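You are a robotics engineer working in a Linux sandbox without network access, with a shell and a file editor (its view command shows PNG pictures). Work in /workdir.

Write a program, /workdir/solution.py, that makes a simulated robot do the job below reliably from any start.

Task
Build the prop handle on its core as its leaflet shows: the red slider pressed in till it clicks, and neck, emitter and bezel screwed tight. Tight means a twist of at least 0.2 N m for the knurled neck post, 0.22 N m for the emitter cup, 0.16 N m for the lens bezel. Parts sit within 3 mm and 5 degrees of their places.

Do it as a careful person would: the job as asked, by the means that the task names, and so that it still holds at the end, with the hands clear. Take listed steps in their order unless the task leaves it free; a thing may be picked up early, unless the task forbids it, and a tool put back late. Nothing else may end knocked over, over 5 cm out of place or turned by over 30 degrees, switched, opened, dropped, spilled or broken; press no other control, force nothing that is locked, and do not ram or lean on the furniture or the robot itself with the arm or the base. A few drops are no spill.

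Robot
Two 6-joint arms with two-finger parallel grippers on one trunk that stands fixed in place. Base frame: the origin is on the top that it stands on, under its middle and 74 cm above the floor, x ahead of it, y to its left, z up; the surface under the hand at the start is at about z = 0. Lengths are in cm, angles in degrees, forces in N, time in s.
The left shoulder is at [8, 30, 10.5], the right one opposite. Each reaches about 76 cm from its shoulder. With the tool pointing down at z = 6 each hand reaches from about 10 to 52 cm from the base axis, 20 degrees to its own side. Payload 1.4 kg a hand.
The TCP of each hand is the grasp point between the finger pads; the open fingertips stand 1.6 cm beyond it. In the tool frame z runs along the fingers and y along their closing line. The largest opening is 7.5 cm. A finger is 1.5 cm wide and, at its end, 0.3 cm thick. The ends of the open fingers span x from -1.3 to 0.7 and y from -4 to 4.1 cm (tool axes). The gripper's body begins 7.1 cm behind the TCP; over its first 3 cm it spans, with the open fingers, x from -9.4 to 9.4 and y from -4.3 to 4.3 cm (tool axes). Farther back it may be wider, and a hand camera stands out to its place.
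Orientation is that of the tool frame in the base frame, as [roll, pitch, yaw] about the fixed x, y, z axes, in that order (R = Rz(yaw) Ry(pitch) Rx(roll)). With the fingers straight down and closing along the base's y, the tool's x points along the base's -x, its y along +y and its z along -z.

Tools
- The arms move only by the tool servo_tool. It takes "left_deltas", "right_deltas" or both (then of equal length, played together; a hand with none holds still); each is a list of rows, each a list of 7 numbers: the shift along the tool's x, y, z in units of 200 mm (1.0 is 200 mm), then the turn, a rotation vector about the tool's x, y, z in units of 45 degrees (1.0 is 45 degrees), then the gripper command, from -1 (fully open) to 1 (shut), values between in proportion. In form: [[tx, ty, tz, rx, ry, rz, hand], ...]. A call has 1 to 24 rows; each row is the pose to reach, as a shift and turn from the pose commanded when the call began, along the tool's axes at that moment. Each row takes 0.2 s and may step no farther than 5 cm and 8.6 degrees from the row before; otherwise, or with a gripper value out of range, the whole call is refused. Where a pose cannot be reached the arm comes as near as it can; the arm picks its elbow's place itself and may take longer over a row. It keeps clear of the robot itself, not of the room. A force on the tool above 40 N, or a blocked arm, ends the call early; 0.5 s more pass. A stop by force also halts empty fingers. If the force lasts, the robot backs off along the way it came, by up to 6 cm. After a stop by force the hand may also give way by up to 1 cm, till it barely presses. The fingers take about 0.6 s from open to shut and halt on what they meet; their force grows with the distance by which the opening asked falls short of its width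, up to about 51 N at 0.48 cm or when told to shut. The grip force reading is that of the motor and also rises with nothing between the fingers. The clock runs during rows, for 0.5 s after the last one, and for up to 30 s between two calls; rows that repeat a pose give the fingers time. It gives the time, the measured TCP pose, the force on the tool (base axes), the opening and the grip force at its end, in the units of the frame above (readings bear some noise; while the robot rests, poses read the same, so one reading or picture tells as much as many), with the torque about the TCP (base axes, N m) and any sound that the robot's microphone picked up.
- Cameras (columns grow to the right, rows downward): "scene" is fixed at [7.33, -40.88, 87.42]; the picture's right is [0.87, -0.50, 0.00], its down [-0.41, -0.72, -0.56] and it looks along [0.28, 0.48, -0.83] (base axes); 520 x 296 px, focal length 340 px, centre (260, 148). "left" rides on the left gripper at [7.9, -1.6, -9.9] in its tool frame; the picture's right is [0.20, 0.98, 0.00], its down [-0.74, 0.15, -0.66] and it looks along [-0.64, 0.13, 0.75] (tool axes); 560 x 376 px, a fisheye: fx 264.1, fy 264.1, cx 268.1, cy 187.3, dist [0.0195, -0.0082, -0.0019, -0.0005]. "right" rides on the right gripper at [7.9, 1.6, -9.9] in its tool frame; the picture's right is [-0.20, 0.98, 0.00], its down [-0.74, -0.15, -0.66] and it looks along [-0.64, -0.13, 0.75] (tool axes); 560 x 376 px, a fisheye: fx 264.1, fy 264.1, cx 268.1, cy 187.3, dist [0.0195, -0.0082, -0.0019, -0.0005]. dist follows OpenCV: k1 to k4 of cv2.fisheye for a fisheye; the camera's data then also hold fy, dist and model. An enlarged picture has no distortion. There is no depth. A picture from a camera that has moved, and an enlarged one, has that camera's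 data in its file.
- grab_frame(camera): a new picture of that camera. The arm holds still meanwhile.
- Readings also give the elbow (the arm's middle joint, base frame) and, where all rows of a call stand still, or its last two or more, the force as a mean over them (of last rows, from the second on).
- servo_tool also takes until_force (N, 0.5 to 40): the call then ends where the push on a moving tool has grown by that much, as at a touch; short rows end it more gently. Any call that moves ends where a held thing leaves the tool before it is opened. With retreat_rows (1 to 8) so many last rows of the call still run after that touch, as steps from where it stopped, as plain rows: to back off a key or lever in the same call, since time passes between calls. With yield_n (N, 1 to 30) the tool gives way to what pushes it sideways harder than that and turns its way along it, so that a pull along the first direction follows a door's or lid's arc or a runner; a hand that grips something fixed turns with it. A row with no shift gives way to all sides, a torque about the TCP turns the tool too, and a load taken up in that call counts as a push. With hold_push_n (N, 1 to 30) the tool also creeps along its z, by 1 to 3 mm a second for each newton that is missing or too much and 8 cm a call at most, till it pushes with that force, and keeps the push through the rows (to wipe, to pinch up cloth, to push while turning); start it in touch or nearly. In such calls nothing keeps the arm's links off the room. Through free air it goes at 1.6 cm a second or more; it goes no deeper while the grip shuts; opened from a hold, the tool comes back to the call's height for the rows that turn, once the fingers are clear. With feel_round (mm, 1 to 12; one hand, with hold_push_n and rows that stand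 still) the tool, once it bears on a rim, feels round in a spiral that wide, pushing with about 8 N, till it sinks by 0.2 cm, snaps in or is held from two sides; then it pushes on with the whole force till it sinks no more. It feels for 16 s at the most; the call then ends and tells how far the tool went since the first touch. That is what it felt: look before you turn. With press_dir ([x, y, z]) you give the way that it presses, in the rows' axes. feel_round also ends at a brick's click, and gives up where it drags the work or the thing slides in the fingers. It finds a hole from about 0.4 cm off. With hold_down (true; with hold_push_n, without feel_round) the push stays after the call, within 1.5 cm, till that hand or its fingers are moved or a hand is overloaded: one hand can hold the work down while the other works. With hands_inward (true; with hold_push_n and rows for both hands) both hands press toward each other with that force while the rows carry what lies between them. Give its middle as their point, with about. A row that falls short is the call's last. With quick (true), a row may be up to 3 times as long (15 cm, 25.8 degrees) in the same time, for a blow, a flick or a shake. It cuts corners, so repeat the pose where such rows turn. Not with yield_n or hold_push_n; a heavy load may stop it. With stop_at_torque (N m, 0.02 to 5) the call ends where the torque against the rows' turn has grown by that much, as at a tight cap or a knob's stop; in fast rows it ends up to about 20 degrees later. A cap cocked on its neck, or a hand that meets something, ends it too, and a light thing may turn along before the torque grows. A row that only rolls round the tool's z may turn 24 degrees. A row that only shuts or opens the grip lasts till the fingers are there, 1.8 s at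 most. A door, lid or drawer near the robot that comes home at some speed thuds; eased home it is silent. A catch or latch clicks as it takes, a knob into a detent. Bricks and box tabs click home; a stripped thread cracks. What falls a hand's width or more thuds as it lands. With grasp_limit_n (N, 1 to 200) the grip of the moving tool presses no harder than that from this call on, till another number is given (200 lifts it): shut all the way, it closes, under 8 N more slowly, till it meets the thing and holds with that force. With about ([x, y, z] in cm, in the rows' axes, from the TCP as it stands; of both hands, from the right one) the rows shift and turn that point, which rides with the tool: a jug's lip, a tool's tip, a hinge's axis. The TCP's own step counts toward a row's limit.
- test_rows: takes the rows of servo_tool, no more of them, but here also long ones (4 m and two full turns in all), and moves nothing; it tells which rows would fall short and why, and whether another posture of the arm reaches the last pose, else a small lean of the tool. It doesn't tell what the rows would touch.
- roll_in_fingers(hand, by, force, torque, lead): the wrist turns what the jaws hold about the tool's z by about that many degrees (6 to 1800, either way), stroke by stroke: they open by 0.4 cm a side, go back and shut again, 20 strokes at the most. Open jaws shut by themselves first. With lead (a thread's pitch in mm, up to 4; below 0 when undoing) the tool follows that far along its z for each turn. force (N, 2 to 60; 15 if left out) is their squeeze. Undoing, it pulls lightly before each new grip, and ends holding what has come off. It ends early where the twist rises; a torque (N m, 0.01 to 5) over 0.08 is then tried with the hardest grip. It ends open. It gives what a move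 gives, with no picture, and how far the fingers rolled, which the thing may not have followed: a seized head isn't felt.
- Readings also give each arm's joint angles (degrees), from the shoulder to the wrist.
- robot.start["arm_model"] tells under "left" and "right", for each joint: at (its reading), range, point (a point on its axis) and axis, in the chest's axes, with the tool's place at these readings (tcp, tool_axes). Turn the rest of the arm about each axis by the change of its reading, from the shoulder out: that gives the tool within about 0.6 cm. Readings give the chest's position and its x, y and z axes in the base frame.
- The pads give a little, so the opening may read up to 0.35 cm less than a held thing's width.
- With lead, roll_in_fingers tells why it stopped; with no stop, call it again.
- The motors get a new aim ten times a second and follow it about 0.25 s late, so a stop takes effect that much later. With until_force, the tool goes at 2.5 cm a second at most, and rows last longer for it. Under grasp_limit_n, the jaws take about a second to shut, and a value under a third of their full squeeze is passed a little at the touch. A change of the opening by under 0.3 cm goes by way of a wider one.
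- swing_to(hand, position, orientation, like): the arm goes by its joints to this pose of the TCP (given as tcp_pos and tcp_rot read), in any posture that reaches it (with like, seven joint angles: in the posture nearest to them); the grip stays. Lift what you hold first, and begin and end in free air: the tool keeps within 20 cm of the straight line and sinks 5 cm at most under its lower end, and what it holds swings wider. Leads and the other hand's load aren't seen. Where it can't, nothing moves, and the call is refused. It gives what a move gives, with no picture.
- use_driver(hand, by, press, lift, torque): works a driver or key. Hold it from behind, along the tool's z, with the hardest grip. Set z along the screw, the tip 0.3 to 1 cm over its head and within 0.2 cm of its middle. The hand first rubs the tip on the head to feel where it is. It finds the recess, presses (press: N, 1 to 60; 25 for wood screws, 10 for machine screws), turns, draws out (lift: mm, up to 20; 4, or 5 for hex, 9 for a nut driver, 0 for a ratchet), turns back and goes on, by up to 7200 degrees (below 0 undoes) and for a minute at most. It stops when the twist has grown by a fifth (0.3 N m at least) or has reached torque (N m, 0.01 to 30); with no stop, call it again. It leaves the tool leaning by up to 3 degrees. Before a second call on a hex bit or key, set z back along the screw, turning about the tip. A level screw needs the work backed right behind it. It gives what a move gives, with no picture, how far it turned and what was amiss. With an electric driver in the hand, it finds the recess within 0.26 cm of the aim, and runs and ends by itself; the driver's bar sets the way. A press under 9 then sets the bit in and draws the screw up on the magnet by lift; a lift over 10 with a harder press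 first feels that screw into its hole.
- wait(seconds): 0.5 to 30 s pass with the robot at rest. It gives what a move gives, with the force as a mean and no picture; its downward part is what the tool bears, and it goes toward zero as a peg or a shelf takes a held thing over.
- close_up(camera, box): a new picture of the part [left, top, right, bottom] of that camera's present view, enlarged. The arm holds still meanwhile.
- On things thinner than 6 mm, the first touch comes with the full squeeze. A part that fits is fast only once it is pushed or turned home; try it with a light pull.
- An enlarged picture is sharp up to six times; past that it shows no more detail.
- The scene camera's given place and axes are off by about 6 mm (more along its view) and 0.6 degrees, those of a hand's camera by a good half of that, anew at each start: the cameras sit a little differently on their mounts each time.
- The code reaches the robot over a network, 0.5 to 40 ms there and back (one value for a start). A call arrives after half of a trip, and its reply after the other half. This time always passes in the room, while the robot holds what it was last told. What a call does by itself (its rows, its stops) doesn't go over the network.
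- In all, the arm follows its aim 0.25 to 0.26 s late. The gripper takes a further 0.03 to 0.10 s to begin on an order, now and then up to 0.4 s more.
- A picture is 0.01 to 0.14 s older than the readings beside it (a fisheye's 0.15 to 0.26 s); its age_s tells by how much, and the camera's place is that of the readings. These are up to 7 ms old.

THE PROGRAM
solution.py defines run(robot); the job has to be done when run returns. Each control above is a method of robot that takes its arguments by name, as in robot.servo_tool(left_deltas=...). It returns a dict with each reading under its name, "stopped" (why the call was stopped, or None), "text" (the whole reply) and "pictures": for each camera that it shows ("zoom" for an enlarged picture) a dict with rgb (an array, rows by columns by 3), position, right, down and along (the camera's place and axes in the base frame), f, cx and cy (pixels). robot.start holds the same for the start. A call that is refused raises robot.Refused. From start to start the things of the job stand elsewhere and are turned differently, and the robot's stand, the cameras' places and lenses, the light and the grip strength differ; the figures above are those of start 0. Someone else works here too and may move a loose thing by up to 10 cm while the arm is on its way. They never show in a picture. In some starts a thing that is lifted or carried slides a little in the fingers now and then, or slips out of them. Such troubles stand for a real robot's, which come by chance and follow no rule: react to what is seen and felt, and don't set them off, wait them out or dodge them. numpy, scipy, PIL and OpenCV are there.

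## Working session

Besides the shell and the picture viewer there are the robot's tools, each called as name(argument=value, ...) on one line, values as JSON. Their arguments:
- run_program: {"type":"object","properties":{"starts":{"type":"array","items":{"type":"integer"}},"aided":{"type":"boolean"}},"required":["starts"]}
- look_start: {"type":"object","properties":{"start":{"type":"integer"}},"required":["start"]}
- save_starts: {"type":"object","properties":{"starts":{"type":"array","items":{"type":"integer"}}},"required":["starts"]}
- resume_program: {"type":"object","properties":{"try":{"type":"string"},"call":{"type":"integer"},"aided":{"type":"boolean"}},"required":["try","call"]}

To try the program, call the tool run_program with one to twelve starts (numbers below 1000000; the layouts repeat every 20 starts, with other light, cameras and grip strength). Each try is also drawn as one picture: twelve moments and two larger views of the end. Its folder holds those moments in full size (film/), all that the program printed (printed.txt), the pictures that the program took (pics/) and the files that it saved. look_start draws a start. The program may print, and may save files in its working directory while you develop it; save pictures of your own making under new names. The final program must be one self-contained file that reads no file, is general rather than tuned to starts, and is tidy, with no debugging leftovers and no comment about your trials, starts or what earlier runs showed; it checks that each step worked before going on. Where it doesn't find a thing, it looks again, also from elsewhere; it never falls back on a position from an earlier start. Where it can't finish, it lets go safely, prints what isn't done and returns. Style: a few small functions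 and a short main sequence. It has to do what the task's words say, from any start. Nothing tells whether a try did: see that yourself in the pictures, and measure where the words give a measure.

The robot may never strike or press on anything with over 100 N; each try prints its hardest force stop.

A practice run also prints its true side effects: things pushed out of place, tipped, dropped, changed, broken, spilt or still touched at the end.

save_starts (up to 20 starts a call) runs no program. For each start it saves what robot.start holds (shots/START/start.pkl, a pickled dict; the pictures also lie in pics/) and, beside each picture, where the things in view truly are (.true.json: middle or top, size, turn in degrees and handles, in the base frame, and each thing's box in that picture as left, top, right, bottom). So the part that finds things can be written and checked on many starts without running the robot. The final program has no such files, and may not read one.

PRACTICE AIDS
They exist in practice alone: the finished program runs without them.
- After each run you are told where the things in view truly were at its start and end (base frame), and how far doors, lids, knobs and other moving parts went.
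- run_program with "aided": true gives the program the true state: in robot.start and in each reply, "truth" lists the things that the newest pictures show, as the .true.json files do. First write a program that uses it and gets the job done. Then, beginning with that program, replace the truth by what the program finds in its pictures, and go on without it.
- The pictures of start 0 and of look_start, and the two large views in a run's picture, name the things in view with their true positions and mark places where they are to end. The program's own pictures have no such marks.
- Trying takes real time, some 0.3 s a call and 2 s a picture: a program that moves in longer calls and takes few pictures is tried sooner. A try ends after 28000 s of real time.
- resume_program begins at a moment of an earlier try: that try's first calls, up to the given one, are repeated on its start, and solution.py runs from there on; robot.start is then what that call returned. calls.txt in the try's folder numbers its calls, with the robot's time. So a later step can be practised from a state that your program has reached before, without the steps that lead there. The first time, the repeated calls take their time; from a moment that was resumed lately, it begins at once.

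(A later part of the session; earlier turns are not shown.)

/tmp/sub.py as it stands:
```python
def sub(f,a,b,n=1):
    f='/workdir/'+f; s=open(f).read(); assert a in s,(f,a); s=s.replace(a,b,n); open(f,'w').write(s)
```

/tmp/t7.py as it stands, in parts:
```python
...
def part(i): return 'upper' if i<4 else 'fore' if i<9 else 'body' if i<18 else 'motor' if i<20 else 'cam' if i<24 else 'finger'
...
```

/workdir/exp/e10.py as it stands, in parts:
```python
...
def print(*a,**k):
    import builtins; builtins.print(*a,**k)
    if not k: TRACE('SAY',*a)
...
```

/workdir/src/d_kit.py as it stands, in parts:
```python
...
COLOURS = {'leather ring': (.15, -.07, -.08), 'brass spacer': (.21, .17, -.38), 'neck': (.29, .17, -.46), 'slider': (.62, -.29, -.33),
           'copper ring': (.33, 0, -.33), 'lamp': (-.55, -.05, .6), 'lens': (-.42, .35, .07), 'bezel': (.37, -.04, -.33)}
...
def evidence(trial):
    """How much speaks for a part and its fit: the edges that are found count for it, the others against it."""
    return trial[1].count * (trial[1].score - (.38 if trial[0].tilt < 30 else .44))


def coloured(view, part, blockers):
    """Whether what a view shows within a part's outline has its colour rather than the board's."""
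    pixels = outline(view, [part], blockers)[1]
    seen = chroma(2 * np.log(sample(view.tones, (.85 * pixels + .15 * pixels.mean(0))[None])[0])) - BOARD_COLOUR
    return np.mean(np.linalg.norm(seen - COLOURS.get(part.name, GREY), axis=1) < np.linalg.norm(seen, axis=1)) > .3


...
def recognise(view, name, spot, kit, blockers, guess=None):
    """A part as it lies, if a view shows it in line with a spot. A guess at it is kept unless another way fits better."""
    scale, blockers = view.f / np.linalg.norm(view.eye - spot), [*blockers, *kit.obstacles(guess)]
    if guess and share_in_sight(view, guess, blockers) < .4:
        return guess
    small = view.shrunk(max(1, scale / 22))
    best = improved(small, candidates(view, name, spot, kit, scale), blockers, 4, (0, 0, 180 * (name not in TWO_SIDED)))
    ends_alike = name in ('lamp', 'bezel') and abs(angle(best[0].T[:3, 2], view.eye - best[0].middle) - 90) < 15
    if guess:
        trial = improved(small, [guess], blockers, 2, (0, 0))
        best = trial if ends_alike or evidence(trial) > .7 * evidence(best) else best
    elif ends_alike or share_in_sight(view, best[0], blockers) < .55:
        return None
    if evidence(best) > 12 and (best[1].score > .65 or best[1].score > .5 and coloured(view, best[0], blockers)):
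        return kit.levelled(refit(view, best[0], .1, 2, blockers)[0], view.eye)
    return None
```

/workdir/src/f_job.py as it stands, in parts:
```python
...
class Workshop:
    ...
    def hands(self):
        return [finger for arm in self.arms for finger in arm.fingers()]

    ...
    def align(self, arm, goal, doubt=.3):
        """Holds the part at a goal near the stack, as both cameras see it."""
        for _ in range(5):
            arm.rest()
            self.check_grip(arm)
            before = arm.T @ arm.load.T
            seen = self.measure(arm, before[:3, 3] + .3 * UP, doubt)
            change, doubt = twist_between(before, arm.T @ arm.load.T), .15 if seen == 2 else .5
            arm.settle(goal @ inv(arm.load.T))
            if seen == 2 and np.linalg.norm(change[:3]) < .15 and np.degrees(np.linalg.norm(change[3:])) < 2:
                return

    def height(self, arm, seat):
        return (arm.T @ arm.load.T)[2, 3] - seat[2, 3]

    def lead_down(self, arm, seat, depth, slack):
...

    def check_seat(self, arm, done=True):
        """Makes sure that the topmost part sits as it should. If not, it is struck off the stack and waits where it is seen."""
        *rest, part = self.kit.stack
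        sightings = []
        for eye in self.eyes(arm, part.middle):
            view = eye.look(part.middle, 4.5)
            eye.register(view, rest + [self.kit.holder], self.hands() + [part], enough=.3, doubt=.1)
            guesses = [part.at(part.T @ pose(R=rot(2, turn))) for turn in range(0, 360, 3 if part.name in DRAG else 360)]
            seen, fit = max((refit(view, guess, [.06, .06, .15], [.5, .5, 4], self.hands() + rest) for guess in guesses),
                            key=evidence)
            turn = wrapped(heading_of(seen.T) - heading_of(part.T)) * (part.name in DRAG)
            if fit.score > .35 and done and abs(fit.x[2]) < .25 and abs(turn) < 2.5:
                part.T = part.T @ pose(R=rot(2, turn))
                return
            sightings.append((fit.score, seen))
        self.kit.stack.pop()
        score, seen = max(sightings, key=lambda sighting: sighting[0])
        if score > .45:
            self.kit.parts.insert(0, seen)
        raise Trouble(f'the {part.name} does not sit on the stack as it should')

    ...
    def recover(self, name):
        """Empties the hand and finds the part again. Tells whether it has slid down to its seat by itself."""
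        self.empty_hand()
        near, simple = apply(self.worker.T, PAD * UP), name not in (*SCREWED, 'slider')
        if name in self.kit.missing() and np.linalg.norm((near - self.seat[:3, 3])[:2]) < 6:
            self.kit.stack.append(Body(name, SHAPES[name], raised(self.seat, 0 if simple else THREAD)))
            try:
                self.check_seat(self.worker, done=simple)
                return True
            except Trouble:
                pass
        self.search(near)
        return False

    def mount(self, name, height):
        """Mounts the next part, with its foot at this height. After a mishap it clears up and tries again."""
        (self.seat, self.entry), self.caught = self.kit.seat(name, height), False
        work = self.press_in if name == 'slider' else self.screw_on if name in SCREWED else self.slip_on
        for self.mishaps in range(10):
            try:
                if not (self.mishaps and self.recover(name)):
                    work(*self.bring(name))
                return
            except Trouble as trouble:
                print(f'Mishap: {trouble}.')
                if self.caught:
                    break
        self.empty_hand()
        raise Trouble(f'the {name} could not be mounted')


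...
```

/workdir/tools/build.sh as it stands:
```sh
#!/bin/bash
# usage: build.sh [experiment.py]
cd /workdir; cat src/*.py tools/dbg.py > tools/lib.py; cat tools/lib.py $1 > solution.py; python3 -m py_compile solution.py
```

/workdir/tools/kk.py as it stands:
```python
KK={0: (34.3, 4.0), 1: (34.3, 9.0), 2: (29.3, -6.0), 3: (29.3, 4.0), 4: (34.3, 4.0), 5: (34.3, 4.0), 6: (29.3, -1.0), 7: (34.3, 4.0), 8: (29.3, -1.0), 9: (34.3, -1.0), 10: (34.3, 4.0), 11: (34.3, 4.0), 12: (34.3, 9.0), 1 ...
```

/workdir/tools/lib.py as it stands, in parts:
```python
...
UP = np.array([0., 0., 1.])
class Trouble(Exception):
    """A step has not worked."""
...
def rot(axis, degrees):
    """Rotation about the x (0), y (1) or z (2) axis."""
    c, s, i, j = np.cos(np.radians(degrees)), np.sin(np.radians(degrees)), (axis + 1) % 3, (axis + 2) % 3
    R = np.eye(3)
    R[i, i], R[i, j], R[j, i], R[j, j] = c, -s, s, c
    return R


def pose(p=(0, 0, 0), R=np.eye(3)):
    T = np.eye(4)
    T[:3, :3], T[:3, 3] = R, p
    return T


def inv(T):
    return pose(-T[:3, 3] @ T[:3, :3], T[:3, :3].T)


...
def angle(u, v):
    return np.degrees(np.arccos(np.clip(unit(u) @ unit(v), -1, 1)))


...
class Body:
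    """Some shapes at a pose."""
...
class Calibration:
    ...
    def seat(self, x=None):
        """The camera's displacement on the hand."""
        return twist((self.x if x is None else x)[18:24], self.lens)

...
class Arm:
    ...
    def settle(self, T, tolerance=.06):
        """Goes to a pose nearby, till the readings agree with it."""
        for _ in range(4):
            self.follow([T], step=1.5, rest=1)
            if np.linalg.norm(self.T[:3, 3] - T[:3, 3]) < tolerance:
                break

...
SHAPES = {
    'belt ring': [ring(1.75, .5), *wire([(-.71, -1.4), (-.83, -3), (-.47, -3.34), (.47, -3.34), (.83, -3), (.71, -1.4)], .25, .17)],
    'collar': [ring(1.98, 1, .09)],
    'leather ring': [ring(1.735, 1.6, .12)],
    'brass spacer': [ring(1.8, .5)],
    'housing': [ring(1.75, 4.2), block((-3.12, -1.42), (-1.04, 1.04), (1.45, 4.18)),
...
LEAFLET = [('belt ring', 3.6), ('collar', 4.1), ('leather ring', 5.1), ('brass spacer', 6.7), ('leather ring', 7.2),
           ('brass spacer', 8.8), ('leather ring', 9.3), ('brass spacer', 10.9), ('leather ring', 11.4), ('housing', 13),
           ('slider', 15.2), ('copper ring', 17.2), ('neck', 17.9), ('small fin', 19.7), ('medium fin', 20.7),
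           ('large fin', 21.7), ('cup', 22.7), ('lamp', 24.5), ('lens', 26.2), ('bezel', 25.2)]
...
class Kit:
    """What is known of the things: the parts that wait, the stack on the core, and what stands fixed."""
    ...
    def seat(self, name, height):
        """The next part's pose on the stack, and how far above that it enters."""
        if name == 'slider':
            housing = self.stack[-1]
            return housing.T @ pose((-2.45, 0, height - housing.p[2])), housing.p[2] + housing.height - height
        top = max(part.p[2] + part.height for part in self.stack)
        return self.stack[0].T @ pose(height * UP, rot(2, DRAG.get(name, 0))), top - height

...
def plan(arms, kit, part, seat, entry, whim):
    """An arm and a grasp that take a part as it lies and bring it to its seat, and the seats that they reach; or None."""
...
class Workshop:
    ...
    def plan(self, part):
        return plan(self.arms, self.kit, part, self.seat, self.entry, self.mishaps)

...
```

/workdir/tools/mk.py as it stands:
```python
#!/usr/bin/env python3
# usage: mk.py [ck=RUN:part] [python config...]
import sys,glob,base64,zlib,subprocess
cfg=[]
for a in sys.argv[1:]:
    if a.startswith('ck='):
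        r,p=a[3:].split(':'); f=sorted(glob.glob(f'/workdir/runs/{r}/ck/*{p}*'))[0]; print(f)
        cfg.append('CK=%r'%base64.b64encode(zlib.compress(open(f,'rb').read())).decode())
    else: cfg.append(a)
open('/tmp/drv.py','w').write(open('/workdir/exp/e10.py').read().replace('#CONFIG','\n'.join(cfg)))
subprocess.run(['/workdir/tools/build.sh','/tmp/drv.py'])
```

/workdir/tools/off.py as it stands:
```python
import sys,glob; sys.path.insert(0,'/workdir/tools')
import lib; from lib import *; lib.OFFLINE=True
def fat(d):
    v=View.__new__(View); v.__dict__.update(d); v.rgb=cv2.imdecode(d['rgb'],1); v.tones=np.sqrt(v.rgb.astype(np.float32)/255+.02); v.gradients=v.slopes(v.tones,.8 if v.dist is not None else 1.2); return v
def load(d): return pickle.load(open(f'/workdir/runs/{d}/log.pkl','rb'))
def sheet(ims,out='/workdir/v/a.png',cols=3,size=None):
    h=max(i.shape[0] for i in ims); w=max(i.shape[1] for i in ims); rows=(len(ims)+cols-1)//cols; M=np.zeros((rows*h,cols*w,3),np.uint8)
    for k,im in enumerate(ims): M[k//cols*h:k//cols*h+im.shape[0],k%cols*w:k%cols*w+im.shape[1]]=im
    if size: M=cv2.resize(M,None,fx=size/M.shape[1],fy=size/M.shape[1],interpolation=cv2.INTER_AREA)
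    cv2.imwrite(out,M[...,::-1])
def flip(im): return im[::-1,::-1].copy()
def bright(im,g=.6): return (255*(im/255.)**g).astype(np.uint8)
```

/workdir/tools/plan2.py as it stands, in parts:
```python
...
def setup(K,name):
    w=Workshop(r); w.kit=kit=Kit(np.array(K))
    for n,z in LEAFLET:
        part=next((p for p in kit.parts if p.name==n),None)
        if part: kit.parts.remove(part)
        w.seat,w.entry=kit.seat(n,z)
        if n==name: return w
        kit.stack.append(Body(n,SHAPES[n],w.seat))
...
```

```bash
cd /workdir; cp -r src /tmp/src_bak6; cat > /tmp/ed.py <<'EOF'
import sys; sys.path.insert(0,'/tmp')
from sub import sub
sub('src/f_job.py','''        """Holds the part at a goal near the stack, as both cameras see it."""
        for _ in range(5):
''','''        """Holds the part at a goal near the stack, as both cameras see it."""
        sightings = 0
        for _ in range(5):
''')
sub('src/f_job.py','''            arm.settle(goal @ inv(arm.load.T))
            if seen == 2 and np.linalg.norm(change[:3]) < .15 and np.degrees(np.linalg.norm(change[3:])) < 2:
                return
''','''            arm.settle(goal @ inv(arm.load.T))
            sightings += seen
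            if seen == 2 and np.linalg.norm(change[:3]) < .15 and np.degrees(np.linalg.norm(change[3:])) < 2:
                return
        if sightings < 2:
            raise Trouble(f'the {arm.load.name} is not to be seen in the hand')
''')
sub('src/f_job.py','''    def check_seat(self, arm, done=True):
        """Makes sure that the topmost part sits as it should. If not, it is struck off the stack and waits where it is seen."""
''','''    def check_seat(self, arm, done=True, expected=True):
        """Makes sure that the topmost part sits as it should. If not, it is struck off the stack and waits where it is seen."""
''')
sub('src/f_job.py','''            if fit.score > .35 and done and abs(fit.x[2]) < .25 and abs(turn) < 2.5:
                part.T = part.T @ pose(R=rot(2, turn))
                return
            sightings.append((fit.score, seen))
        self.kit.stack.pop()
        score, seen = max(sightings, key=lambda sighting: sighting[0])
        if score > .45:
''','''            likely = expected or part.name in COLOURS and coloured(view, seen, self.hands() + rest)
            score = fit.score - .2 * (not likely) - (fit.x[2] < -.25)
            if score > .35 and done and fit.x[2] < .25 and abs(turn) < 2.5:
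                part.T = part.T @ pose(R=rot(2, turn))
                return
            sightings.append((score, seen))
        self.kit.stack.pop()
        score, seen = max(sightings, key=lambda sighting: sighting[0])
        if score > .4:
''')
sub('src/f_job.py','self.check_seat(self.worker, done=simple)','self.check_seat(self.worker, done=simple, expected=False)')
sub('src/f_job.py','for self.mishaps in range(10):','for self.mishaps in range(14):')
sub('src/d_kit.py','evidence(best) > 12','evidence(best) > 16')
EOF
python3 /tmp/ed.py; tools/build.sh exp/e10.py; export OMP_NUM_THREADS=1 OPENBLAS_NUM_THREADS=1; timeout 550 python3 tools/plan2.py true
```

```text
0 lamp [ 51.5 -21.6   1.2] ['OK r lean 45 slant 45'] 0
0 lens [46.7  0.   1.2] ['OK l lean 40 slant 40'] 0
1 lamp [ 47.7 -19.    1.2] ['OK r lean 50 slant 50'] 0
1 lens [16.5  9.   0. ] ['OK l lean 40 slant 40'] 0
2 lamp [12.3 -0.2  0. ] ['OK l lean 40 slant 40'] 0
2 lens [18.6 -8.5  1.2] ['OK r lean 40 slant 40'] 0
3 lamp [ 14.  -13.7   0. ] ['OK r lean 40 slant 40'] 0
3 lens [36.4  5.7  1.2] ['OK l lean 40 slant 40'] 0
4 lamp [ 40.9 -29.2   1.2] ['OK r lean 45 slant 45'] 0
4 lens [39.8  0.7  1.2] ['OK r lean 45 slant 45'] 0
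5 lamp [ 35.  -28.9   1.2] ['OK r lean 45 slant 45'] 0
5 lens [ 18.4 -19.1   0. ] ['OK l lean 40 slant 40'] 0
6 lamp [ 11.5 -18.    0. ] ['OK l lean 40 slant 40'] 0
6 lens [12.2 -0.7  0. ] ['OK r lean 40 slant 40'] 0
7 lamp [23.5  2.5  1.2] ['OK l lean 40 slant 40'] 0
7 lens [ 42.7 -32.9   1.2] ['OK r lean 45 slant 45'] 0
8 lamp [ 39.3 -34.9   1.2] ['OK r lean 40 slant 40'] 0
8 lens [41.5 -7.3  1.2] ['OK r lean 40 slant 40'] 0
9 lamp [ 34.3 -46.6   0. ] ['r>[14.  6.] t90', 'OK r lean 60 slant 30'] 2
9 lens [ 24.6 -36.7   1.2] ['OK r lean 40 slant 40'] 0
10 lamp [ 29.9 -13.4   1.2] ['OK r lean 45 slant 45'] 0
10 lens [ 33.4 -26.8   1.2] ['OK r lean 45 slant 45'] 0
11 lamp [ 28.8 -37.7   1.2] ['OK r lean 45 slant 45'] 0
11 lens [ 21.3 -13.7   1.2] ['OK r lean 45 slant 45'] 0
12 lamp [23.4 13.4  1.2] ['OK l lean 40 slant 40'] 0
12 lens [21.4 -0.7  1.2] ['OK l lean 40 slant 40'] 0
13 lamp [47.4 -7.1  1.2] ['OK l lean 40 slant 40'] 0
13 lens [17.7  9.6  0. ] ['OK l lean 40 slant 40'] 0
14 lamp [40.7  6.4  1.2] ['OK l lean 40 slant 40'] 0
14 lens [ 43.3 -32.7   1.2] ['OK r lean 45 slant 45'] 0
15 lamp [ 21.7 -16.4   1.2] ['OK r lean 45 slant 45'] 0
15 lens [ 32.2 -28.    1.2] ['OK r lean 45 slant 45'] 0
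16 lamp [24.9  4.1  1.2] ['OK l lean 40 slant 40'] 0
16 lens [ 33.4 -41.7   1.2] ['OK r lean 40 slant 40'] 0
17 lamp [28.3  3.2  1.2] ['OK l lean 45 slant 45'] 0
17 lens [49.6 -7.1  1.2] ['OK r lean 45 slant 45'] 0
18 lamp [19.2 10.   0. ] ['OK l lean 40 slant 40'] 0
18 lens [46.5  3.1  1.2] ['OK l lean 40 slant 40'] 0
19 lamp [ 48.1 -25.2   1.2] ['OK r lean 40 slant 40'] 0
19 lens [ 44.7 -34.8   1.2] ['OK r lean 40 slant 40'] 0
```

```bash
cd /workdir; export OMP_NUM_THREADS=1 OPENBLAS_NUM_THREADS=1; cat > /tmp/pg.py <<'EOF'
import sys; sys.path.insert(0,'/workdir/tools'); sys.argv=sys.argv[:1]
from plan2 import *
for s in range(20):
    out=[]
    for n in dict(LEAFLET):
        if n in('lamp','lens','bezel'): continue
        w=setup(KK[s],n)
        w.kit=kit=Kit(np.array(KK[s]))
        part=None
        for m,z in LEAFLET:
            p=next((p for p in kit.parts if p.name==m),None)
            w.seat,w.entry=kit.seat(m,z)
            if m==n: part=p; break
            if p: kit.parts.remove(p)
            kit.stack.append(Body(m,SHAPES[m],w.seat))
        way=w.plan(part)
        out.append(n[:4]+':'+(f'{way[0].name[0]}{180-angle(way[1][:3,2],UP):.0f}' if way else 'NONE'))
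    print(s,KK[s],' '.join(out),flush=True)
EOF
timeout 550 python3 /tmp/pg.py
```

```text
0 (34.3, 4.0) belt:l40 coll:l40 leat:l40 bras:l40 hous:l40 slid:r40 copp:r40 neck:r40 smal:r40 medi:r40 larg:r40 cup:r40
1 (34.3, 9.0) belt:l40 coll:l40 leat:l40 bras:l40 hous:l40 slid:r40 copp:r40 neck:r40 smal:r40 medi:r40 larg:r40 cup:r45
2 (29.3, -6.0) belt:l40 coll:l40 leat:l40 bras:l40 hous:l45 slid:r40 copp:r35 neck:r40 smal:r40 medi:r40 larg:r40 cup:r40
3 (29.3, 4.0) belt:l40 coll:l40 leat:l40 bras:l40 hous:l35 slid:r40 copp:r40 neck:r40 smal:r35 medi:r40 larg:r40 cup:r40
4 (34.3, 4.0) belt:l40 coll:l40 leat:l40 bras:l40 hous:l40 slid:r40 copp:r40 neck:r40 smal:r40 medi:r40 larg:r40 cup:r40
5 (34.3, 4.0) belt:l40 coll:l40 leat:l40 bras:l40 hous:l40 slid:r40 copp:r40 neck:r40 smal:r40 medi:r40 larg:r40 cup:r40
6 (29.3, -1.0) belt:l40 coll:l40 leat:l40 bras:l40 hous:l40 slid:r40 copp:r35 neck:r40 smal:r40 medi:r40 larg:r40 cup:r40
7 (34.3, 4.0) belt:l40 coll:l40 leat:l40 bras:l40 hous:l40 slid:r40 copp:r40 neck:r40 smal:r40 medi:r40 larg:r40 cup:r40
8 (29.3, -1.0) belt:l40 coll:l40 leat:l40 bras:l40 hous:l40 slid:r40 copp:r35 neck:r40 smal:r40 medi:r40 larg:r40 cup:r40
9 (34.3, -1.0) belt:l40 coll:l40 leat:l40 bras:l40 hous:l40 slid:r40 copp:r40 neck:r40 smal:r40 medi:r40 larg:r40 cup:r40
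10 (34.3, 4.0) belt:l40 coll:l40 leat:l40 bras:l40 hous:l40 slid:r40 copp:r40 neck:r40 smal:r40 medi:r40 larg:r40 cup:r40
11 (34.3, 4.0) belt:l40 coll:l40 leat:l40 bras:l40 hous:l40 slid:r40 copp:r40 neck:r40 smal:r40 medi:r40 larg:r40 cup:r40
12 (34.3, 9.0) belt:l40 coll:l40 leat:l40 bras:l40 hous:l40 slid:r40 copp:r40 neck:r40 smal:r40 medi:r40 larg:r40 cup:r45
13 (34.3, 14.0) belt:l40 coll:l40 leat:l40 bras:l40 hous:l50 slid:l40 copp:r45 neck:r45 smal:l40 medi:r50 larg:l35 cup:l40
14 (34.3, 4.0) belt:l40 coll:l40 leat:l40 bras:l40 hous:l40 slid:r40 copp:r40 neck:r40 smal:r40 medi:r40 larg:r40 cup:r40
15 (34.3, 4.0) belt:l40 coll:l40 leat:l40 bras:l40 hous:l40 slid:r40 copp:r40 neck:r40 smal:r40 medi:r40 larg:r40 cup:r40
16 (34.3, -1.0) belt:l40 coll:l40 leat:l40 bras:l40 hous:l40 slid:r40 copp:r40 neck:r40 smal:r40 medi:r40 larg:r40 cup:r40
17 (34.3, 4.0) belt:l40 coll:l40 leat:l40 bras:l40 hous:l40 slid:r40 copp:r40 neck:r40 smal:r40 medi:r40 larg:r40 cup:r40
18 (34.3, 9.0) belt:l40 coll:l40 leat:l40 bras:l40 hous:l40 slid:r40 copp:r40 neck:r40 smal:r40 medi:r40 larg:r40 cup:r45
19 (34.3, -1.0) belt:l40 coll:l40 leat:l40 bras:l40 hous:l40 slid:r40 copp:r40 neck:r40 smal:r40 medi:r40 larg:r40 cup:r40
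```

```bash
cd /workdir; tools/mk.py; tail -5 solution.py
```

```text
            for step in LEAFLET[:UPTO]: w.mount(*step)
        else: _run(robot)
    except Exception:
        import traceback; say(traceback.format_exc()[-600:])
    robot.grab_frame(camera='scene'); TRACE('END',robot.last['time'],'cpu',round(time.process_time()),'wall',round(time.time()-T0))
```

run_program(starts=[69,66,82,81])

```text
start 69: the program ran to its end; ended at 1646 s after 975 calls; force stops 0; side effects: none; picture: runs/034_start69/film.png
truly, at the start (base frame, cm): belt ring middle [34.3, 9.1, 2.3], turned -90.0 degrees; ribbed collar middle [42.1, 25.0, 2.5], turned -90.0 degrees; leather grip ring middle [26.5, 17.5, 2.8], turned -90.0 degrees; brass spacer middle [34.3, 32.5, 2.3], turned -90.0 degrees; leather grip ring middle [42.1, 10.0, 2.8], turned -90.0 degrees; brass spacer middle [26.5, 25.0, 2.3], turned -90.0 degrees; leather grip ring middle [34.3, 17.5, 2.8], turned -90.0 degrees; brass spacer middle [26.5, 10.0, 2.3], turned -90.0 degrees; leather grip ring middle [42.1, 17.5, 2.8], turned -90.0 degrees; switch housing middle [33.6, 25.0, 4.1], turned -90.0 degrees; copper ring middle [26.5, -27.6, 2.4], turned -90.0 degrees; small cooling fin middle [26.5, -12.0, 2.5], turned -90.0 degrees; medium cooling fin middle [42.1, -27.6, 2.5], turned -90.0 degrees; large cooling fin middle [34.3, -12.0, 2.5], turned -90.0 degrees; lamp module middle [34.3, -46.6, 1.3], turned -10.0 degrees; green lens middle [24.6, -36.7, 2.2], turned 143.0 degrees
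truly, at the end (base frame, cm): belt ring middle [33.5, -1.9, 3.8], turned -91.0 degrees; ribbed collar middle [33.5, -1.0, 4.6], turned -123.0 degrees; leather grip ring middle [33.5, -1.0, 5.9], turned -87.0 degrees; brass spacer middle [33.5, -0.9, 6.9], turned -159.0 degrees; leather grip ring middle [33.5, -0.9, 8.0], turned -124.0 degrees; brass spacer middle [33.5, -1.0, 9.0], turned -160.0 degrees; leather grip ring middle [33.5, -1.0, 10.1], turned -123.0 degrees; brass spacer middle [33.5, -0.9, 11.1], turned -90.0 degrees; leather grip ring middle [33.5, -1.0, 12.2], turned -129.0 degrees; switch housing middle [32.8, -0.9, 15.1], turned -94.0 degrees; copper ring middle [33.5, -1.0, 17.5], turned -67.0 degrees; small cooling fin middle [33.5, -1.0, 20.2], turned -110.0 degrees; medium cooling fin middle [33.5, -1.0, 21.2], turned -75.0 degrees; large cooling fin middle [33.5, -1.0, 22.2], turned -75.0 degrees; lamp module middle [33.5, -1.0, 25.6], turned -20.0 degrees; green lens middle [33.4, -1.0, 27.2], turned -129.0 degrees
Mishap: no grasp fits the lamp as it lay.
The handle is built.

start 66: the program ran to its end; ended at 1374 s after 814 calls; force stops 0; side effects: none; picture: runs/034_start66/film.png
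truly, at the start (base frame, cm): belt ring middle [29.3, 9.1, 2.3], turned -90.0 degrees; ribbed collar middle [37.1, 25.0, 2.5], turned -90.0 degrees; brass spacer middle [29.3, 32.5, 2.3], turned -90.0 degrees; leather grip ring middle [37.1, 10.0, 2.8], turned -90.0 degrees; leather grip ring middle [29.3, 17.5, 2.8], turned -90.0 degrees; brass spacer middle [21.5, 10.0, 2.3], turned -90.0 degrees; leather grip ring middle [37.1, 17.5, 2.8], turned -90.0 degrees; switch housing middle [28.6, 25.0, 4.1], turned -90.0 degrees; copper ring middle [21.5, -27.6, 2.4], turned -90.0 degrees; small cooling fin middle [21.5, -12.0, 2.5], turned -90.0 degrees; medium cooling fin middle [37.1, -27.6, 2.5], turned -90.0 degrees; large cooling fin middle [29.3, -12.0, 2.5], turned -90.0 degrees; lamp module middle [11.5, -18.0, 1.2], turned 146.0 degrees; green lens middle [12.2, -0.7, 1.0], turned -77.0 degrees; switch slider middle [37.1, -12.0, 3.0], turned -90.0 degrees; knurled neck post middle [29.3, -19.8, 4.9], turned -90.0 degrees
truly, at the end (base frame, cm): belt ring middle [28.5, -1.9, 3.8], turned -91.0 degrees; ribbed collar middle [28.5, -1.0, 4.6], turned -127.0 degrees; leather grip ring middle [28.5, -1.1, 5.9], turned -56.0 degrees; brass spacer middle [28.5, -1.0, 6.9], turned -164.0 degrees; leather grip ring middle [28.5, -1.0, 8.0], turned -128.0 degrees; brass spacer middle [28.5, -1.0, 9.0], turned -57.0 degrees; leather grip ring middle [28.5, -1.0, 10.1], turned -129.0 degrees; brass spacer middle [28.5, -1.0, 11.1], turned -133.0 degrees; leather grip ring middle [28.5, -1.0, 12.2], turned -134.0 degrees; switch housing middle [27.8, -1.0, 15.1], turned -90.0 degrees; copper ring middle [28.6, -1.0, 17.5], turned -166.0 degrees; small cooling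 fin middle [28.5, -1.0, 20.2], turned -62.0 degrees; medium cooling fin middle [28.5, -1.0, 21.2], turned -62.0 degrees; large cooling fin middle [28.5, -1.0, 22.2], turned -99.0 degrees; lamp module middle [11.5, -18.0, 1.2], turned 146.0 degrees; green lens middle [12.2, -0.7, 1.0], turned -77.0 degrees
Mishap: the lamp is not to be seen.
solution.py:948: RuntimeWarning: Mean of empty slice.
  seen = chroma(2 * np.log(sample(view.tones, (.85 * pixels + .15 * pixels.mean(0))[None])[0])) - BOARD_COLOUR
  ret = um.true_divide(
d(view, seen, self.hands() + rest)
                                                  ~~~~~~~~^^^^^^^^^^^^^^^^^^^^^^^^^^^^^^^^^
  File "solution.py", line 948, in coloured
    seen = chroma(2 * np.log(sample(view.tones, (.85 * pixels + .15 * pixels.mean(0))[None])[0])) - BOARD_COLOUR
                             ~~~~~~^^^^^^^^^^^^^^^^^^^^^^^^^^^^^^^^^^^^^^^^^^^^^^^^^^^^^^^^^
  File "solution.py", line 289, in sample
    grid = pixels.reshape(-1, pixels.shape[-2], 2).astype(np.float32)
           ~~~~~~~~~~~~~~^^^^^^^^^^^^^^^^^^^^^^^^^
ValueError: cannot reshape array of size 0 into shape (0,2)

start 82: the program ran to its end; ended at 1601 s after 957 calls; force stops 0; side effects: none; picture: runs/034_start82/film.png
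truly, at the start (base frame, cm): belt ring middle [29.3, 4.1, 2.3], turned -90.0 degrees; ribbed collar middle [37.1, 20.0, 2.5], turned -90.0 degrees; leather grip ring middle [21.5, 12.5, 2.8], turned -90.0 degrees; brass spacer middle [29.3, 27.5, 2.3], turned -90.0 degrees; leather grip ring middle [37.1, 5.0, 2.8], turned -90.0 degrees; brass spacer middle [21.5, 20.0, 2.3], turned -90.0 degrees; leather grip ring middle [29.3, 12.5, 2.8], turned -90.0 degrees; brass spacer middle [21.5, 5.0, 2.3], turned -90.0 degrees; leather grip ring middle [37.1, 12.5, 2.8], turned -90.0 degrees; switch housing middle [28.6, 20.0, 4.1], turned -90.0 degrees; copper ring middle [21.5, -32.6, 2.4], turned -90.0 degrees; small cooling fin middle [21.5, -17.0, 2.5], turned -90.0 degrees; medium cooling fin middle [37.1, -32.6, 2.5], turned -90.0 degrees; large cooling fin middle [29.3, -17.0, 2.5], turned -90.0 degrees; lamp module middle [12.3, -0.2, 1.2], turned -103.0 degrees; green lens middle [18.6, -8.5, 2.2], turned 99.0 degrees
truly, at the end (base frame, cm): belt ring middle [28.5, -6.9, 3.8], turned -90.0 degrees; ribbed collar middle [28.5, -6.0, 4.6], turned -130.0 degrees; leather grip ring middle [28.5, -6.0, 5.9], turned -130.0 degrees; brass spacer middle [28.5, -6.0, 6.9], turned -167.0 degrees; leather grip ring middle [28.5, -6.0, 8.0], turned -95.0 degrees; brass spacer middle [28.5, -6.0, 9.0], turned -167.0 degrees; leather grip ring middle [28.5, -6.0, 10.1], turned -130.0 degrees; brass spacer middle [28.5, -6.0, 11.1], turned -99.0 degrees; leather grip ring middle [28.5, -6.0, 12.2], turned -139.0 degrees; switch housing middle [27.8, -5.9, 15.1], turned -95.0 degrees; copper ring middle [28.5, -6.0, 17.5], turned 1.0 degrees; medium cooling fin middle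 [28.5, -6.0, 21.2], turned -40.0 degrees; large cooling fin middle [28.5, -6.0, 22.2], turned -74.0 degrees; green lens middle [28.5, -5.9, 27.2], turned 54.0 degrees; switch slider middle [26.1, -5.8, 17.0], turned -95.0 degrees; knurled neck post middle [28.5, -6.0, 20.8], turned -61.0 degrees
Mishap: no grasp fits the bezel as it lay.
The handle is built.

start 81: the program ran to its end; ended at 1618 s after 948 calls; force stops 0; side effects: none; picture: runs/034_start81/film.png
truly, at the start (base frame, cm): belt ring middle [34.3, 19.1, 2.3], turned -90.0 degrees; ribbed collar middle [42.1, 35.0, 2.5], turned -90.0 degrees; leather grip ring middle [26.5, 27.5, 2.8], turned -90.0 degrees; brass spacer middle [34.3, 42.5, 2.3], turned -90.0 degrees; leather grip ring middle [42.1, 20.0, 2.8], turned -90.0 degrees; brass spacer middle [26.5, 35.0, 2.3], turned -90.0 degrees; leather grip ring middle [34.3, 27.5, 2.8], turned -90.0 degrees; brass spacer middle [26.5, 20.0, 2.3], turned -90.0 degrees; leather grip ring middle [42.1, 27.5, 2.8], turned -90.0 degrees; switch housing middle [33.6, 35.0, 4.1], turned -90.0 degrees; copper ring middle [26.5, -17.6, 2.4], turned -90.0 degrees; small cooling fin middle [26.5, -2.0, 2.5], turned -90.0 degrees; medium cooling fin middle [42.1, -17.6, 2.5], turned -90.0 degrees; large cooling fin middle [34.3, -2.0, 2.5], turned -90.0 degrees; lamp module middle [47.7, -19.0, 2.4], turned 52.0 degrees; green lens middle [16.5, 9.0, 1.0], turned 102.0 degrees
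truly, at the end (base frame, cm): belt ring middle [33.5, 8.1, 3.8], turned -89.0 degrees; ribbed collar middle [33.5, 9.0, 4.6], turned -145.0 degrees; leather grip ring middle [33.5, 9.0, 5.9], turned -145.0 degrees; brass spacer middle [33.5, 9.0, 6.9], turned -146.0 degrees; leather grip ring middle [33.5, 9.0, 8.0], turned -110.0 degrees; brass spacer middle [33.5, 9.0, 9.0], turned -110.0 degrees; leather grip ring middle [33.5, 9.0, 10.1], turned -111.0 degrees; brass spacer middle [33.5, 9.0, 11.1], turned -112.0 degrees; leather grip ring middle [33.5, 9.0, 12.2], turned -116.0 degrees; switch housing middle [32.7, 9.0, 15.1], turned -94.0 degrees; copper ring middle [33.5, 9.0, 17.5], turned -96.0 degrees; small cooling fin middle [33.5, 9.0, 20.2], turned -104.0 degrees; medium cooling fin middle [33.5, 9.0, 21.2], turned -67.0 degrees; large cooling fin middle [33.5, 9.0, 22.2], turned -104.0 degrees; lamp module middle [33.4, 9.0, 25.6], turned 98.0 degrees; green lens middle [33.4, 9.0, 27.2], turned -172.0 degrees
Mishap: the lens is not where it was.
The handle is built.
```

```bash
cd /workdir; for s in 69 66 82 81; do echo == $s; grep -E "SAY|TIGHT|RECOGNISE|NOPLAN|SETDOWN|END" runs/034_start$s/trace.txt | cut -c1-200; done; ls runs/034_start69
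```

```text
== 69
[37] RECOGNISE lamp [ 35.52 -49.27   0.1 ] (array([ 34.21, -47.44,   1.36]), 88) cpu 5.6
[38] RECOGNISE lens [ 25.   -38.41   1.3 ] (array([ 24.47, -37.58,   2.24]), 0) cpu 7.1
[44] RECOGNISE bezel [ 50.81 -18.47   1.3 ] None cpu 5.7
[49] RECOGNISE bezel [ 49.86 -16.99   1.3 ] (array([ 48.62, -17.7 ,   2.55]), 0) cpu 7.5
[554] TIGHT True 0.36000000000000004
[776] TIGHT True 0.42200000000000004
[779] NOPLAN lamp [ 34.48 -46.32   1.32] 0.1
[783] RECOGNISE lamp [ 34.21 -47.44   1.36] (array([ 34.23, -47.48,   1.35]), 90) cpu 5.9
[789] NOPLAN lamp [17.36  4.08  1.34] 0.1
[789] NOPLAN lamp [14.27  4.11  1.34] 0.1
[789] NOPLAN lamp [14.25  7.11  1.34] 0.1
[797] SETDOWN [16.7   5.26  5.99] cpu 12.0
[797] SAY Mishap: no grasp fits the lamp as it lay.
[800] RECOGNISE lamp [17.37  6.68  0.1 ] (array([16.98,  6.09,  1.13]), 90) cpu 5.6
[806] RECOGNISE lamp [16.98  6.09  1.13] (array([16.86,  5.79,  1.17]), 90) cpu 6.2
[842] RECOGNISE lens [ 24.47 -37.58   2.24] (array([ 24.52, -37.68,   2.24]), 0) cpu 6.1
[872] RECOGNISE bezel [ 48.62 -17.7    2.55] (array([ 48.46, -17.75,   2.55]), 0) cpu 7.5
[968] TIGHT True 0.316
[971] SAY The handle is built.
[975] END 1645.5 cpu 228 wall 2817
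== 66
[37] RECOGNISE lens [11.71  0.04  0.1 ] (array([11.67, -0.58,  1.04]), 0) cpu 7.1
[38] RECOGNISE bezel [ 16.3  -31.08   1.3 ] None cpu 5.7
[52] RECOGNISE bezel [ 13.51 -33.27   0.1 ] (array([ 14.25, -31.18,   2.17]), 27) cpu 5.6
[595] TIGHT True 0.36000000000000004
[808] TIGHT True 0.402
[811] SAY Mishap: the lamp is not to be seen.
[813] SAY d(view, seen, self.hands() + rest)
[814] END 1372.3 cpu 183 wall 2324
== 82
[39] RECOGNISE lamp [13.05  1.46  0.1 ] (array([13.07,  0.48,  1.15]), 0) cpu 6.7
[40] RECOGNISE lens [19.7  -7.36  1.3 ] (array([19.36, -7.86,  2.24]), 0) cpu 5.9
[41] RECOGNISE bezel [ 15.11 -19.85   0.1 ] (array([ 13.4 , -20.1 ,   1.35]), 0) cpu 5.9
[552] TIGHT True 0.36000000000000004
[778] TIGHT True 0.40700000000000003
[785] RECOGNISE lamp [13.07  0.48  1.15] (array([13.01,  0.42,  1.15]), 0) cpu 6.0
[811] RECOGNISE lens [19.36 -7.86  2.24] (array([19.37, -7.83,  2.24]), 0) cpu 6.3
[835] NOPLAN bezel [ 13.4 -20.1   0. ] 0.7
[835] SAY Mishap: no grasp fits the bezel as it lay.
[850] RECOGNISE bezel [ 13.79 -20.21   0.1 ] (array([ 13.67, -20.25,   1.35]), 0) cpu 7.1
[856] RECOGNISE bezel [ 13.67 -20.25   1.35] (array([ 13.64, -20.22,   1.35]), 0) cpu 6.1
[950] TIGHT True 0.316
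[953] SAY The handle is built.
[957] END 1600.7 cpu 209 wall 2844
== 81
[41] RECOGNISE bezel [ 45.8  -30.68   1.3 ] (array([ 44.  , -30.06,   2.55]), 0) cpu 7.1
[42] RECOGNISE lens [17.97 10.37  0.1 ] (array([17.72,  9.39,  1.04]), 0) cpu 6.8
[47] RECOGNISE lamp [ 50.18 -18.81   1.3 ] (array([ 48.95, -18.73,   2.35]), 0) cpu 5.5
[541] TIGHT True 0.37000000000000005
[776] TIGHT True 0.41700000000000004
[783] RECOGNISE lamp [ 48.95 -18.73   2.35] (array([ 48.99, -18.85,   2.35]), 0) cpu 6.1
[811] RECOGNISE lens [17.72  9.39  1.04] None cpu 6.5
[811] SAY Mishap: the lens is not where it was.
[814] RECOGNISE lens [16.36 17.64  0.1 ] (array([16.2 , 17.74,  1.04]), 0) cpu 5.4
[817] RECOGNISE lens [16.2  17.74  1.04] (array([16.03, 17.82,  1.04]), 0) cpu 6.2
[848] RECOGNISE bezel [ 44.   -30.06   2.55] (array([ 43.99, -30.15,   2.55]), 0) cpu 6.5
[941] TIGHT True 0.306
[944] SAY The handle is built.
[948] END 1618.0 cpu 197 wall 2887
calls.txt
ck
film
film.png
fits
pics
printed.txt
rec
solution.py
trace.txt
```

View /workdir/runs/034_start66/film.png

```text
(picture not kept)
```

```bash
cd /workdir; grep -E "TRUTH|SEAT (hous|belt)|TIGHT" runs/03[12]_*/trace.txt | cut -c1-260 | sed 's/runs\///; s/trace.txt//'; grep -E "SEAT (hous|belt)" runs/034_*/trace.txt
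```

```text
031_start44/:[68] SEAT belt ring -1.0 ([33.5, 3.1, 3.9], -91.0, 0)
031_start44/:[316] SEAT housing 0.1 ([32.7, 4.0, 15.0], -90.0, 0)
031_start44/:[347] TRUTH [('belt ring', [33.4, 3.1, 3.8], -91.0, 0), ('switch housing', [32.8, 4.0, 15.0], -89.0, 0)]
031_start44/:[494] TIGHT True 0.3550000000000001
031_start44/:[498] TRUTH [('belt ring', [33.4, 3.1, 3.8], -93.0, 0), ('switch housing', [32.8, 4.0, 15.1], -95.0, 0)]
031_start44/:[712] TIGHT True 0.402
031_start44/:[716] TRUTH [('belt ring', [33.4, 3.1, 3.8], -93.0, 0), ('switch housing', [32.8, 4.1, 15.1], -97.0, 0)]
031_start44/:[756] TRUTH [('belt ring', [33.4, 3.1, 3.8], -93.0, 0), ('switch housing', [32.8, 4.1, 15.1], -97.0, 0), ('lamp module', [33.5, 4.0, 25.6], 171.0, 0)]
031_start44/:[789] TRUTH [('belt ring', [33.4, 3.1, 3.8], -93.0, 0), ('switch housing', [32.8, 4.1, 15.1], -97.0, 0), ('green lens', [33.5, 4.0, 27.2], -59.0, 0)]
031_start46/:[83] SEAT belt ring 0.8 ([28.5, -1.8, 3.9], -90.0, 0)
031_start46/:[345] SEAT housing -0.3 ([27.7, -1.0, 15.0], -91.0, 0)
031_start46/:[418] TRUTH [('belt ring', [28.5, -1.8, 3.8], -90.0, 0), ('switch housing', [27.8, -1.0, 15.0], -88.0, 0)]
031_start46/:[555] TIGHT True 0.3500000000000001
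031_start46/:[559] TRUTH [('belt ring', [28.5, -1.8, 3.8], -91.0, 0), ('switch housing', [27.8, -0.9, 15.1], -93.0, 0)]
031_start46/:[770] TIGHT True 0.402
031_start46/:[774] TRUTH [('belt ring', [28.5, -1.8, 3.8], -91.0, 0), ('switch housing', [27.8, -0.9, 15.1], -96.0, 0)]
031_start46/:[905] TRUTH [('belt ring', [28.5, -1.8, 3.8], -90.0, 0), ('switch housing', [27.8, -0.9, 15.1], -94.0, 0), ('lamp module', [28.5, -1.0, 25.6], -143.0, 0)]
031_start46/:[930] TRUTH [('belt ring', [28.5, -1.8, 3.8], -90.0, 0), ('switch housing', [27.8, -0.9, 15.1], -94.0, 0), ('green lens', [28.4, -1.0, 27.2], -117.0, 0)]
031_start49/:[84] SEAT belt ring -2.9 ([33.5, -1.9, 3.9], -84.0, 0)
031_start49/:[321] SEAT housing 0.3 ([32.8, -1.0, 15.0], -89.0, 0)
031_start49/:[354] TRUTH [('belt ring', [33.6, -1.9, 3.8], -85.0, 0), ('switch housing', [32.8, -1.0, 15.0], -89.0, 0)]
031_start49/:[503] TIGHT True 0.37000000000000005
031_start49/:[507] TRUTH [('belt ring', [33.5, -1.9, 3.8], -87.0, 0), ('switch housing', [32.8, -0.9, 15.1], -94.0, 0)]
031_start49/:[718] TIGHT True 0.402
031_start49/:[722] TRUTH [('belt ring', [33.5, -1.9, 3.8], -86.0, 0), ('switch housing', [32.8, -0.9, 15.1], -96.0, 0)]
031_start53/:[95] SEAT belt ring 2.7 ([33.5, 13.2, 3.9], -88.0, 0)
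031_start53/:[361] SEAT housing 0.6 ([32.8, 14.0, 15.0], -90.0, 0)
031_start53/:[391] TRUTH [('belt ring', [33.5, 13.2, 3.8], -88.0, 0), ('switch housing', [32.8, 14.0, 15.0], -90.0, 0), ('switch slider', [31.0, 14.0, 16.9], -90.0, 0)]
031_start53/:[534] TIGHT True 0.36500000000000005
031_start53/:[538] TRUTH [('switch housing', [32.8, 14.1, 15.1], -96.0, 0), ('knurled neck post', [33.5, 14.0, 20.8], -94.0, 0)]
031_start53/:[784] TIGHT True 0.41200000000000003
031_start53/:[788] TRUTH [('switch housing', [32.8, 14.1, 15.1], -99.0, 0), ('emitter cup', [33.5, 14.0, 24.2], -120.0, 0)]
031_start53/:[837] TRUTH [('switch housing', [32.8, 14.1, 15.1], -99.0, 0), ('lamp module', [33.5, 14.0, 25.6], 5.0, 0)]
031_start53/:[879] TRUTH [('belt ring', [33.5, 13.1, 3.8], -90.0, 0), ('switch housing', [32.8, 14.1, 15.1], -99.0, 0), ('green lens', [33.5, 14.0, 27.2], 147.0, 0)]
032_start40/:[76] SEAT belt ring 1.6 ([33.5, 3.1, 3.9], -89.0, 0)
032_start40/:[306] SEAT housing 7.1 ([32.7, 3.9, 15.0], -82.0, 0)
032_start40/:[492] TIGHT True 0.36000000000000004
032_start40/:[496] TRUTH [('belt ring', [33.5, 3.1, 3.8], -91.0, 0), ('switch housing', [32.7, 4.0, 15.1], -88.0, 0)]
032_start40/:[712] TIGHT True 0.402
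032_start40/:[716] TRUTH [('belt ring', [33.5, 3.1, 3.8], -90.0, 0), ('switch housing', [32.7, 4.0, 15.1], -90.0, 0)]
032_start40/:[914] TIGHT True 0.326
032_start40/:[918] TRUTH [('belt ring', [33.5, 3.1, 3.8], -91.0, 0), ('switch housing', [32.7, 4.0, 15.1], -92.0, 0)]
032_start44/:[81] SEAT belt ring 1.8 ([33.5, 3.2, 3.9], -89.0, 0)
032_start44/:[349] SEAT housing 7.1 ([32.7, 3.9, 15.0], -82.0, 0)
032_start44/:[532] TIGHT True 0.36500000000000005
032_start44/:[536] TRUTH [('belt ring', [33.5, 3.1, 3.8], -90.0, 0), ('switch housing', [32.7, 4.0, 15.1], -87.0, 0)]
032_start44/:[785] TIGHT True 0.41200000000000003
032_start44/:[789] TRUTH [('belt ring', [33.5, 3.1, 3.8], -90.0, 0), ('switch housing', [32.7, 4.0, 15.1], -89.0, 0)]
032_start44/:[945] TIGHT True 0.316
032_start44/:[949] TRUTH [('belt ring', [33.5, 3.1, 3.8], -90.0, 0), ('switch housing', [32.7, 4.0, 15.1], -90.0, 0)]
032_start49/:[91] SEAT belt ring 1.6 ([33.5, -1.9, 3.9], -89.0, 0)
032_start49/:[361] SEAT housing 7.1 ([32.7, -1.1, 15.0], -83.0, 0)
032_start49/:[537] TIGHT True 0.36500000000000005
032_start49/:[541] TRUTH [('belt ring', [33.4, -1.9, 3.8], -91.0, 0), ('switch housing', [32.7, -1.0, 15.1], -87.0, 0)]
032_start49/:[764] TIGHT True 0.402
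032_start49/:[768] TRUTH [('belt ring', [33.4, -1.9, 3.8], -90.0, 0), ('switch housing', [32.7, -1.0, 15.1], -89.0, 0)]
032_start53/:[113] SEAT belt ring 0.0 ([33.4, 13.1, 3.9], -90.0, 0)
032_start53/:[366] SEAT housing 8.0 ([32.7, 13.9, 15.0], -83.0, 0)
032_start53/:[551] TIGHT True 0.37500000000000006
032_start53/:[555] TRUTH [('belt ring', [33.4, 13.1, 3.8], -91.0, 0), ('switch housing', [32.7, 14.0, 15.1], -88.0, 0)]
032_start53/:[782] TIGHT True 0.402
032_start53/:[786] TRUTH [('switch housing', [32.7, 14.0, 15.1], -90.0, 0), ('emitter cup', [33.5, 14.0, 24.2], -115.0, 0)]
032_start53/:[945] TIGHT True 0.316
032_start53/:[949] TRUTH [('belt ring', [33.4, 13.1, 3.8], -91.0, 0), ('switch housing', [32.7, 14.0, 15.1], -91.0, 0)]
runs/034_start66/trace.txt:[116] SEAT belt ring 1.5 
runs/034_start66/trace.txt:[407] SEAT housing 7.9 
runs/034_start69/trace.txt:[85] SEAT belt ring 0.9 
runs/034_start69/trace.txt:[390] SEAT housing 7.4 
runs/034_start81/trace.txt:[79] SEAT belt ring 2.5 
runs/034_start81/trace.txt:[350] SEAT housing 7.1 
runs/034_start82/trace.txt:[78] SEAT belt ring 2.1 
runs/034_start82/trace.txt:[366] SEAT housing 7.6 
```

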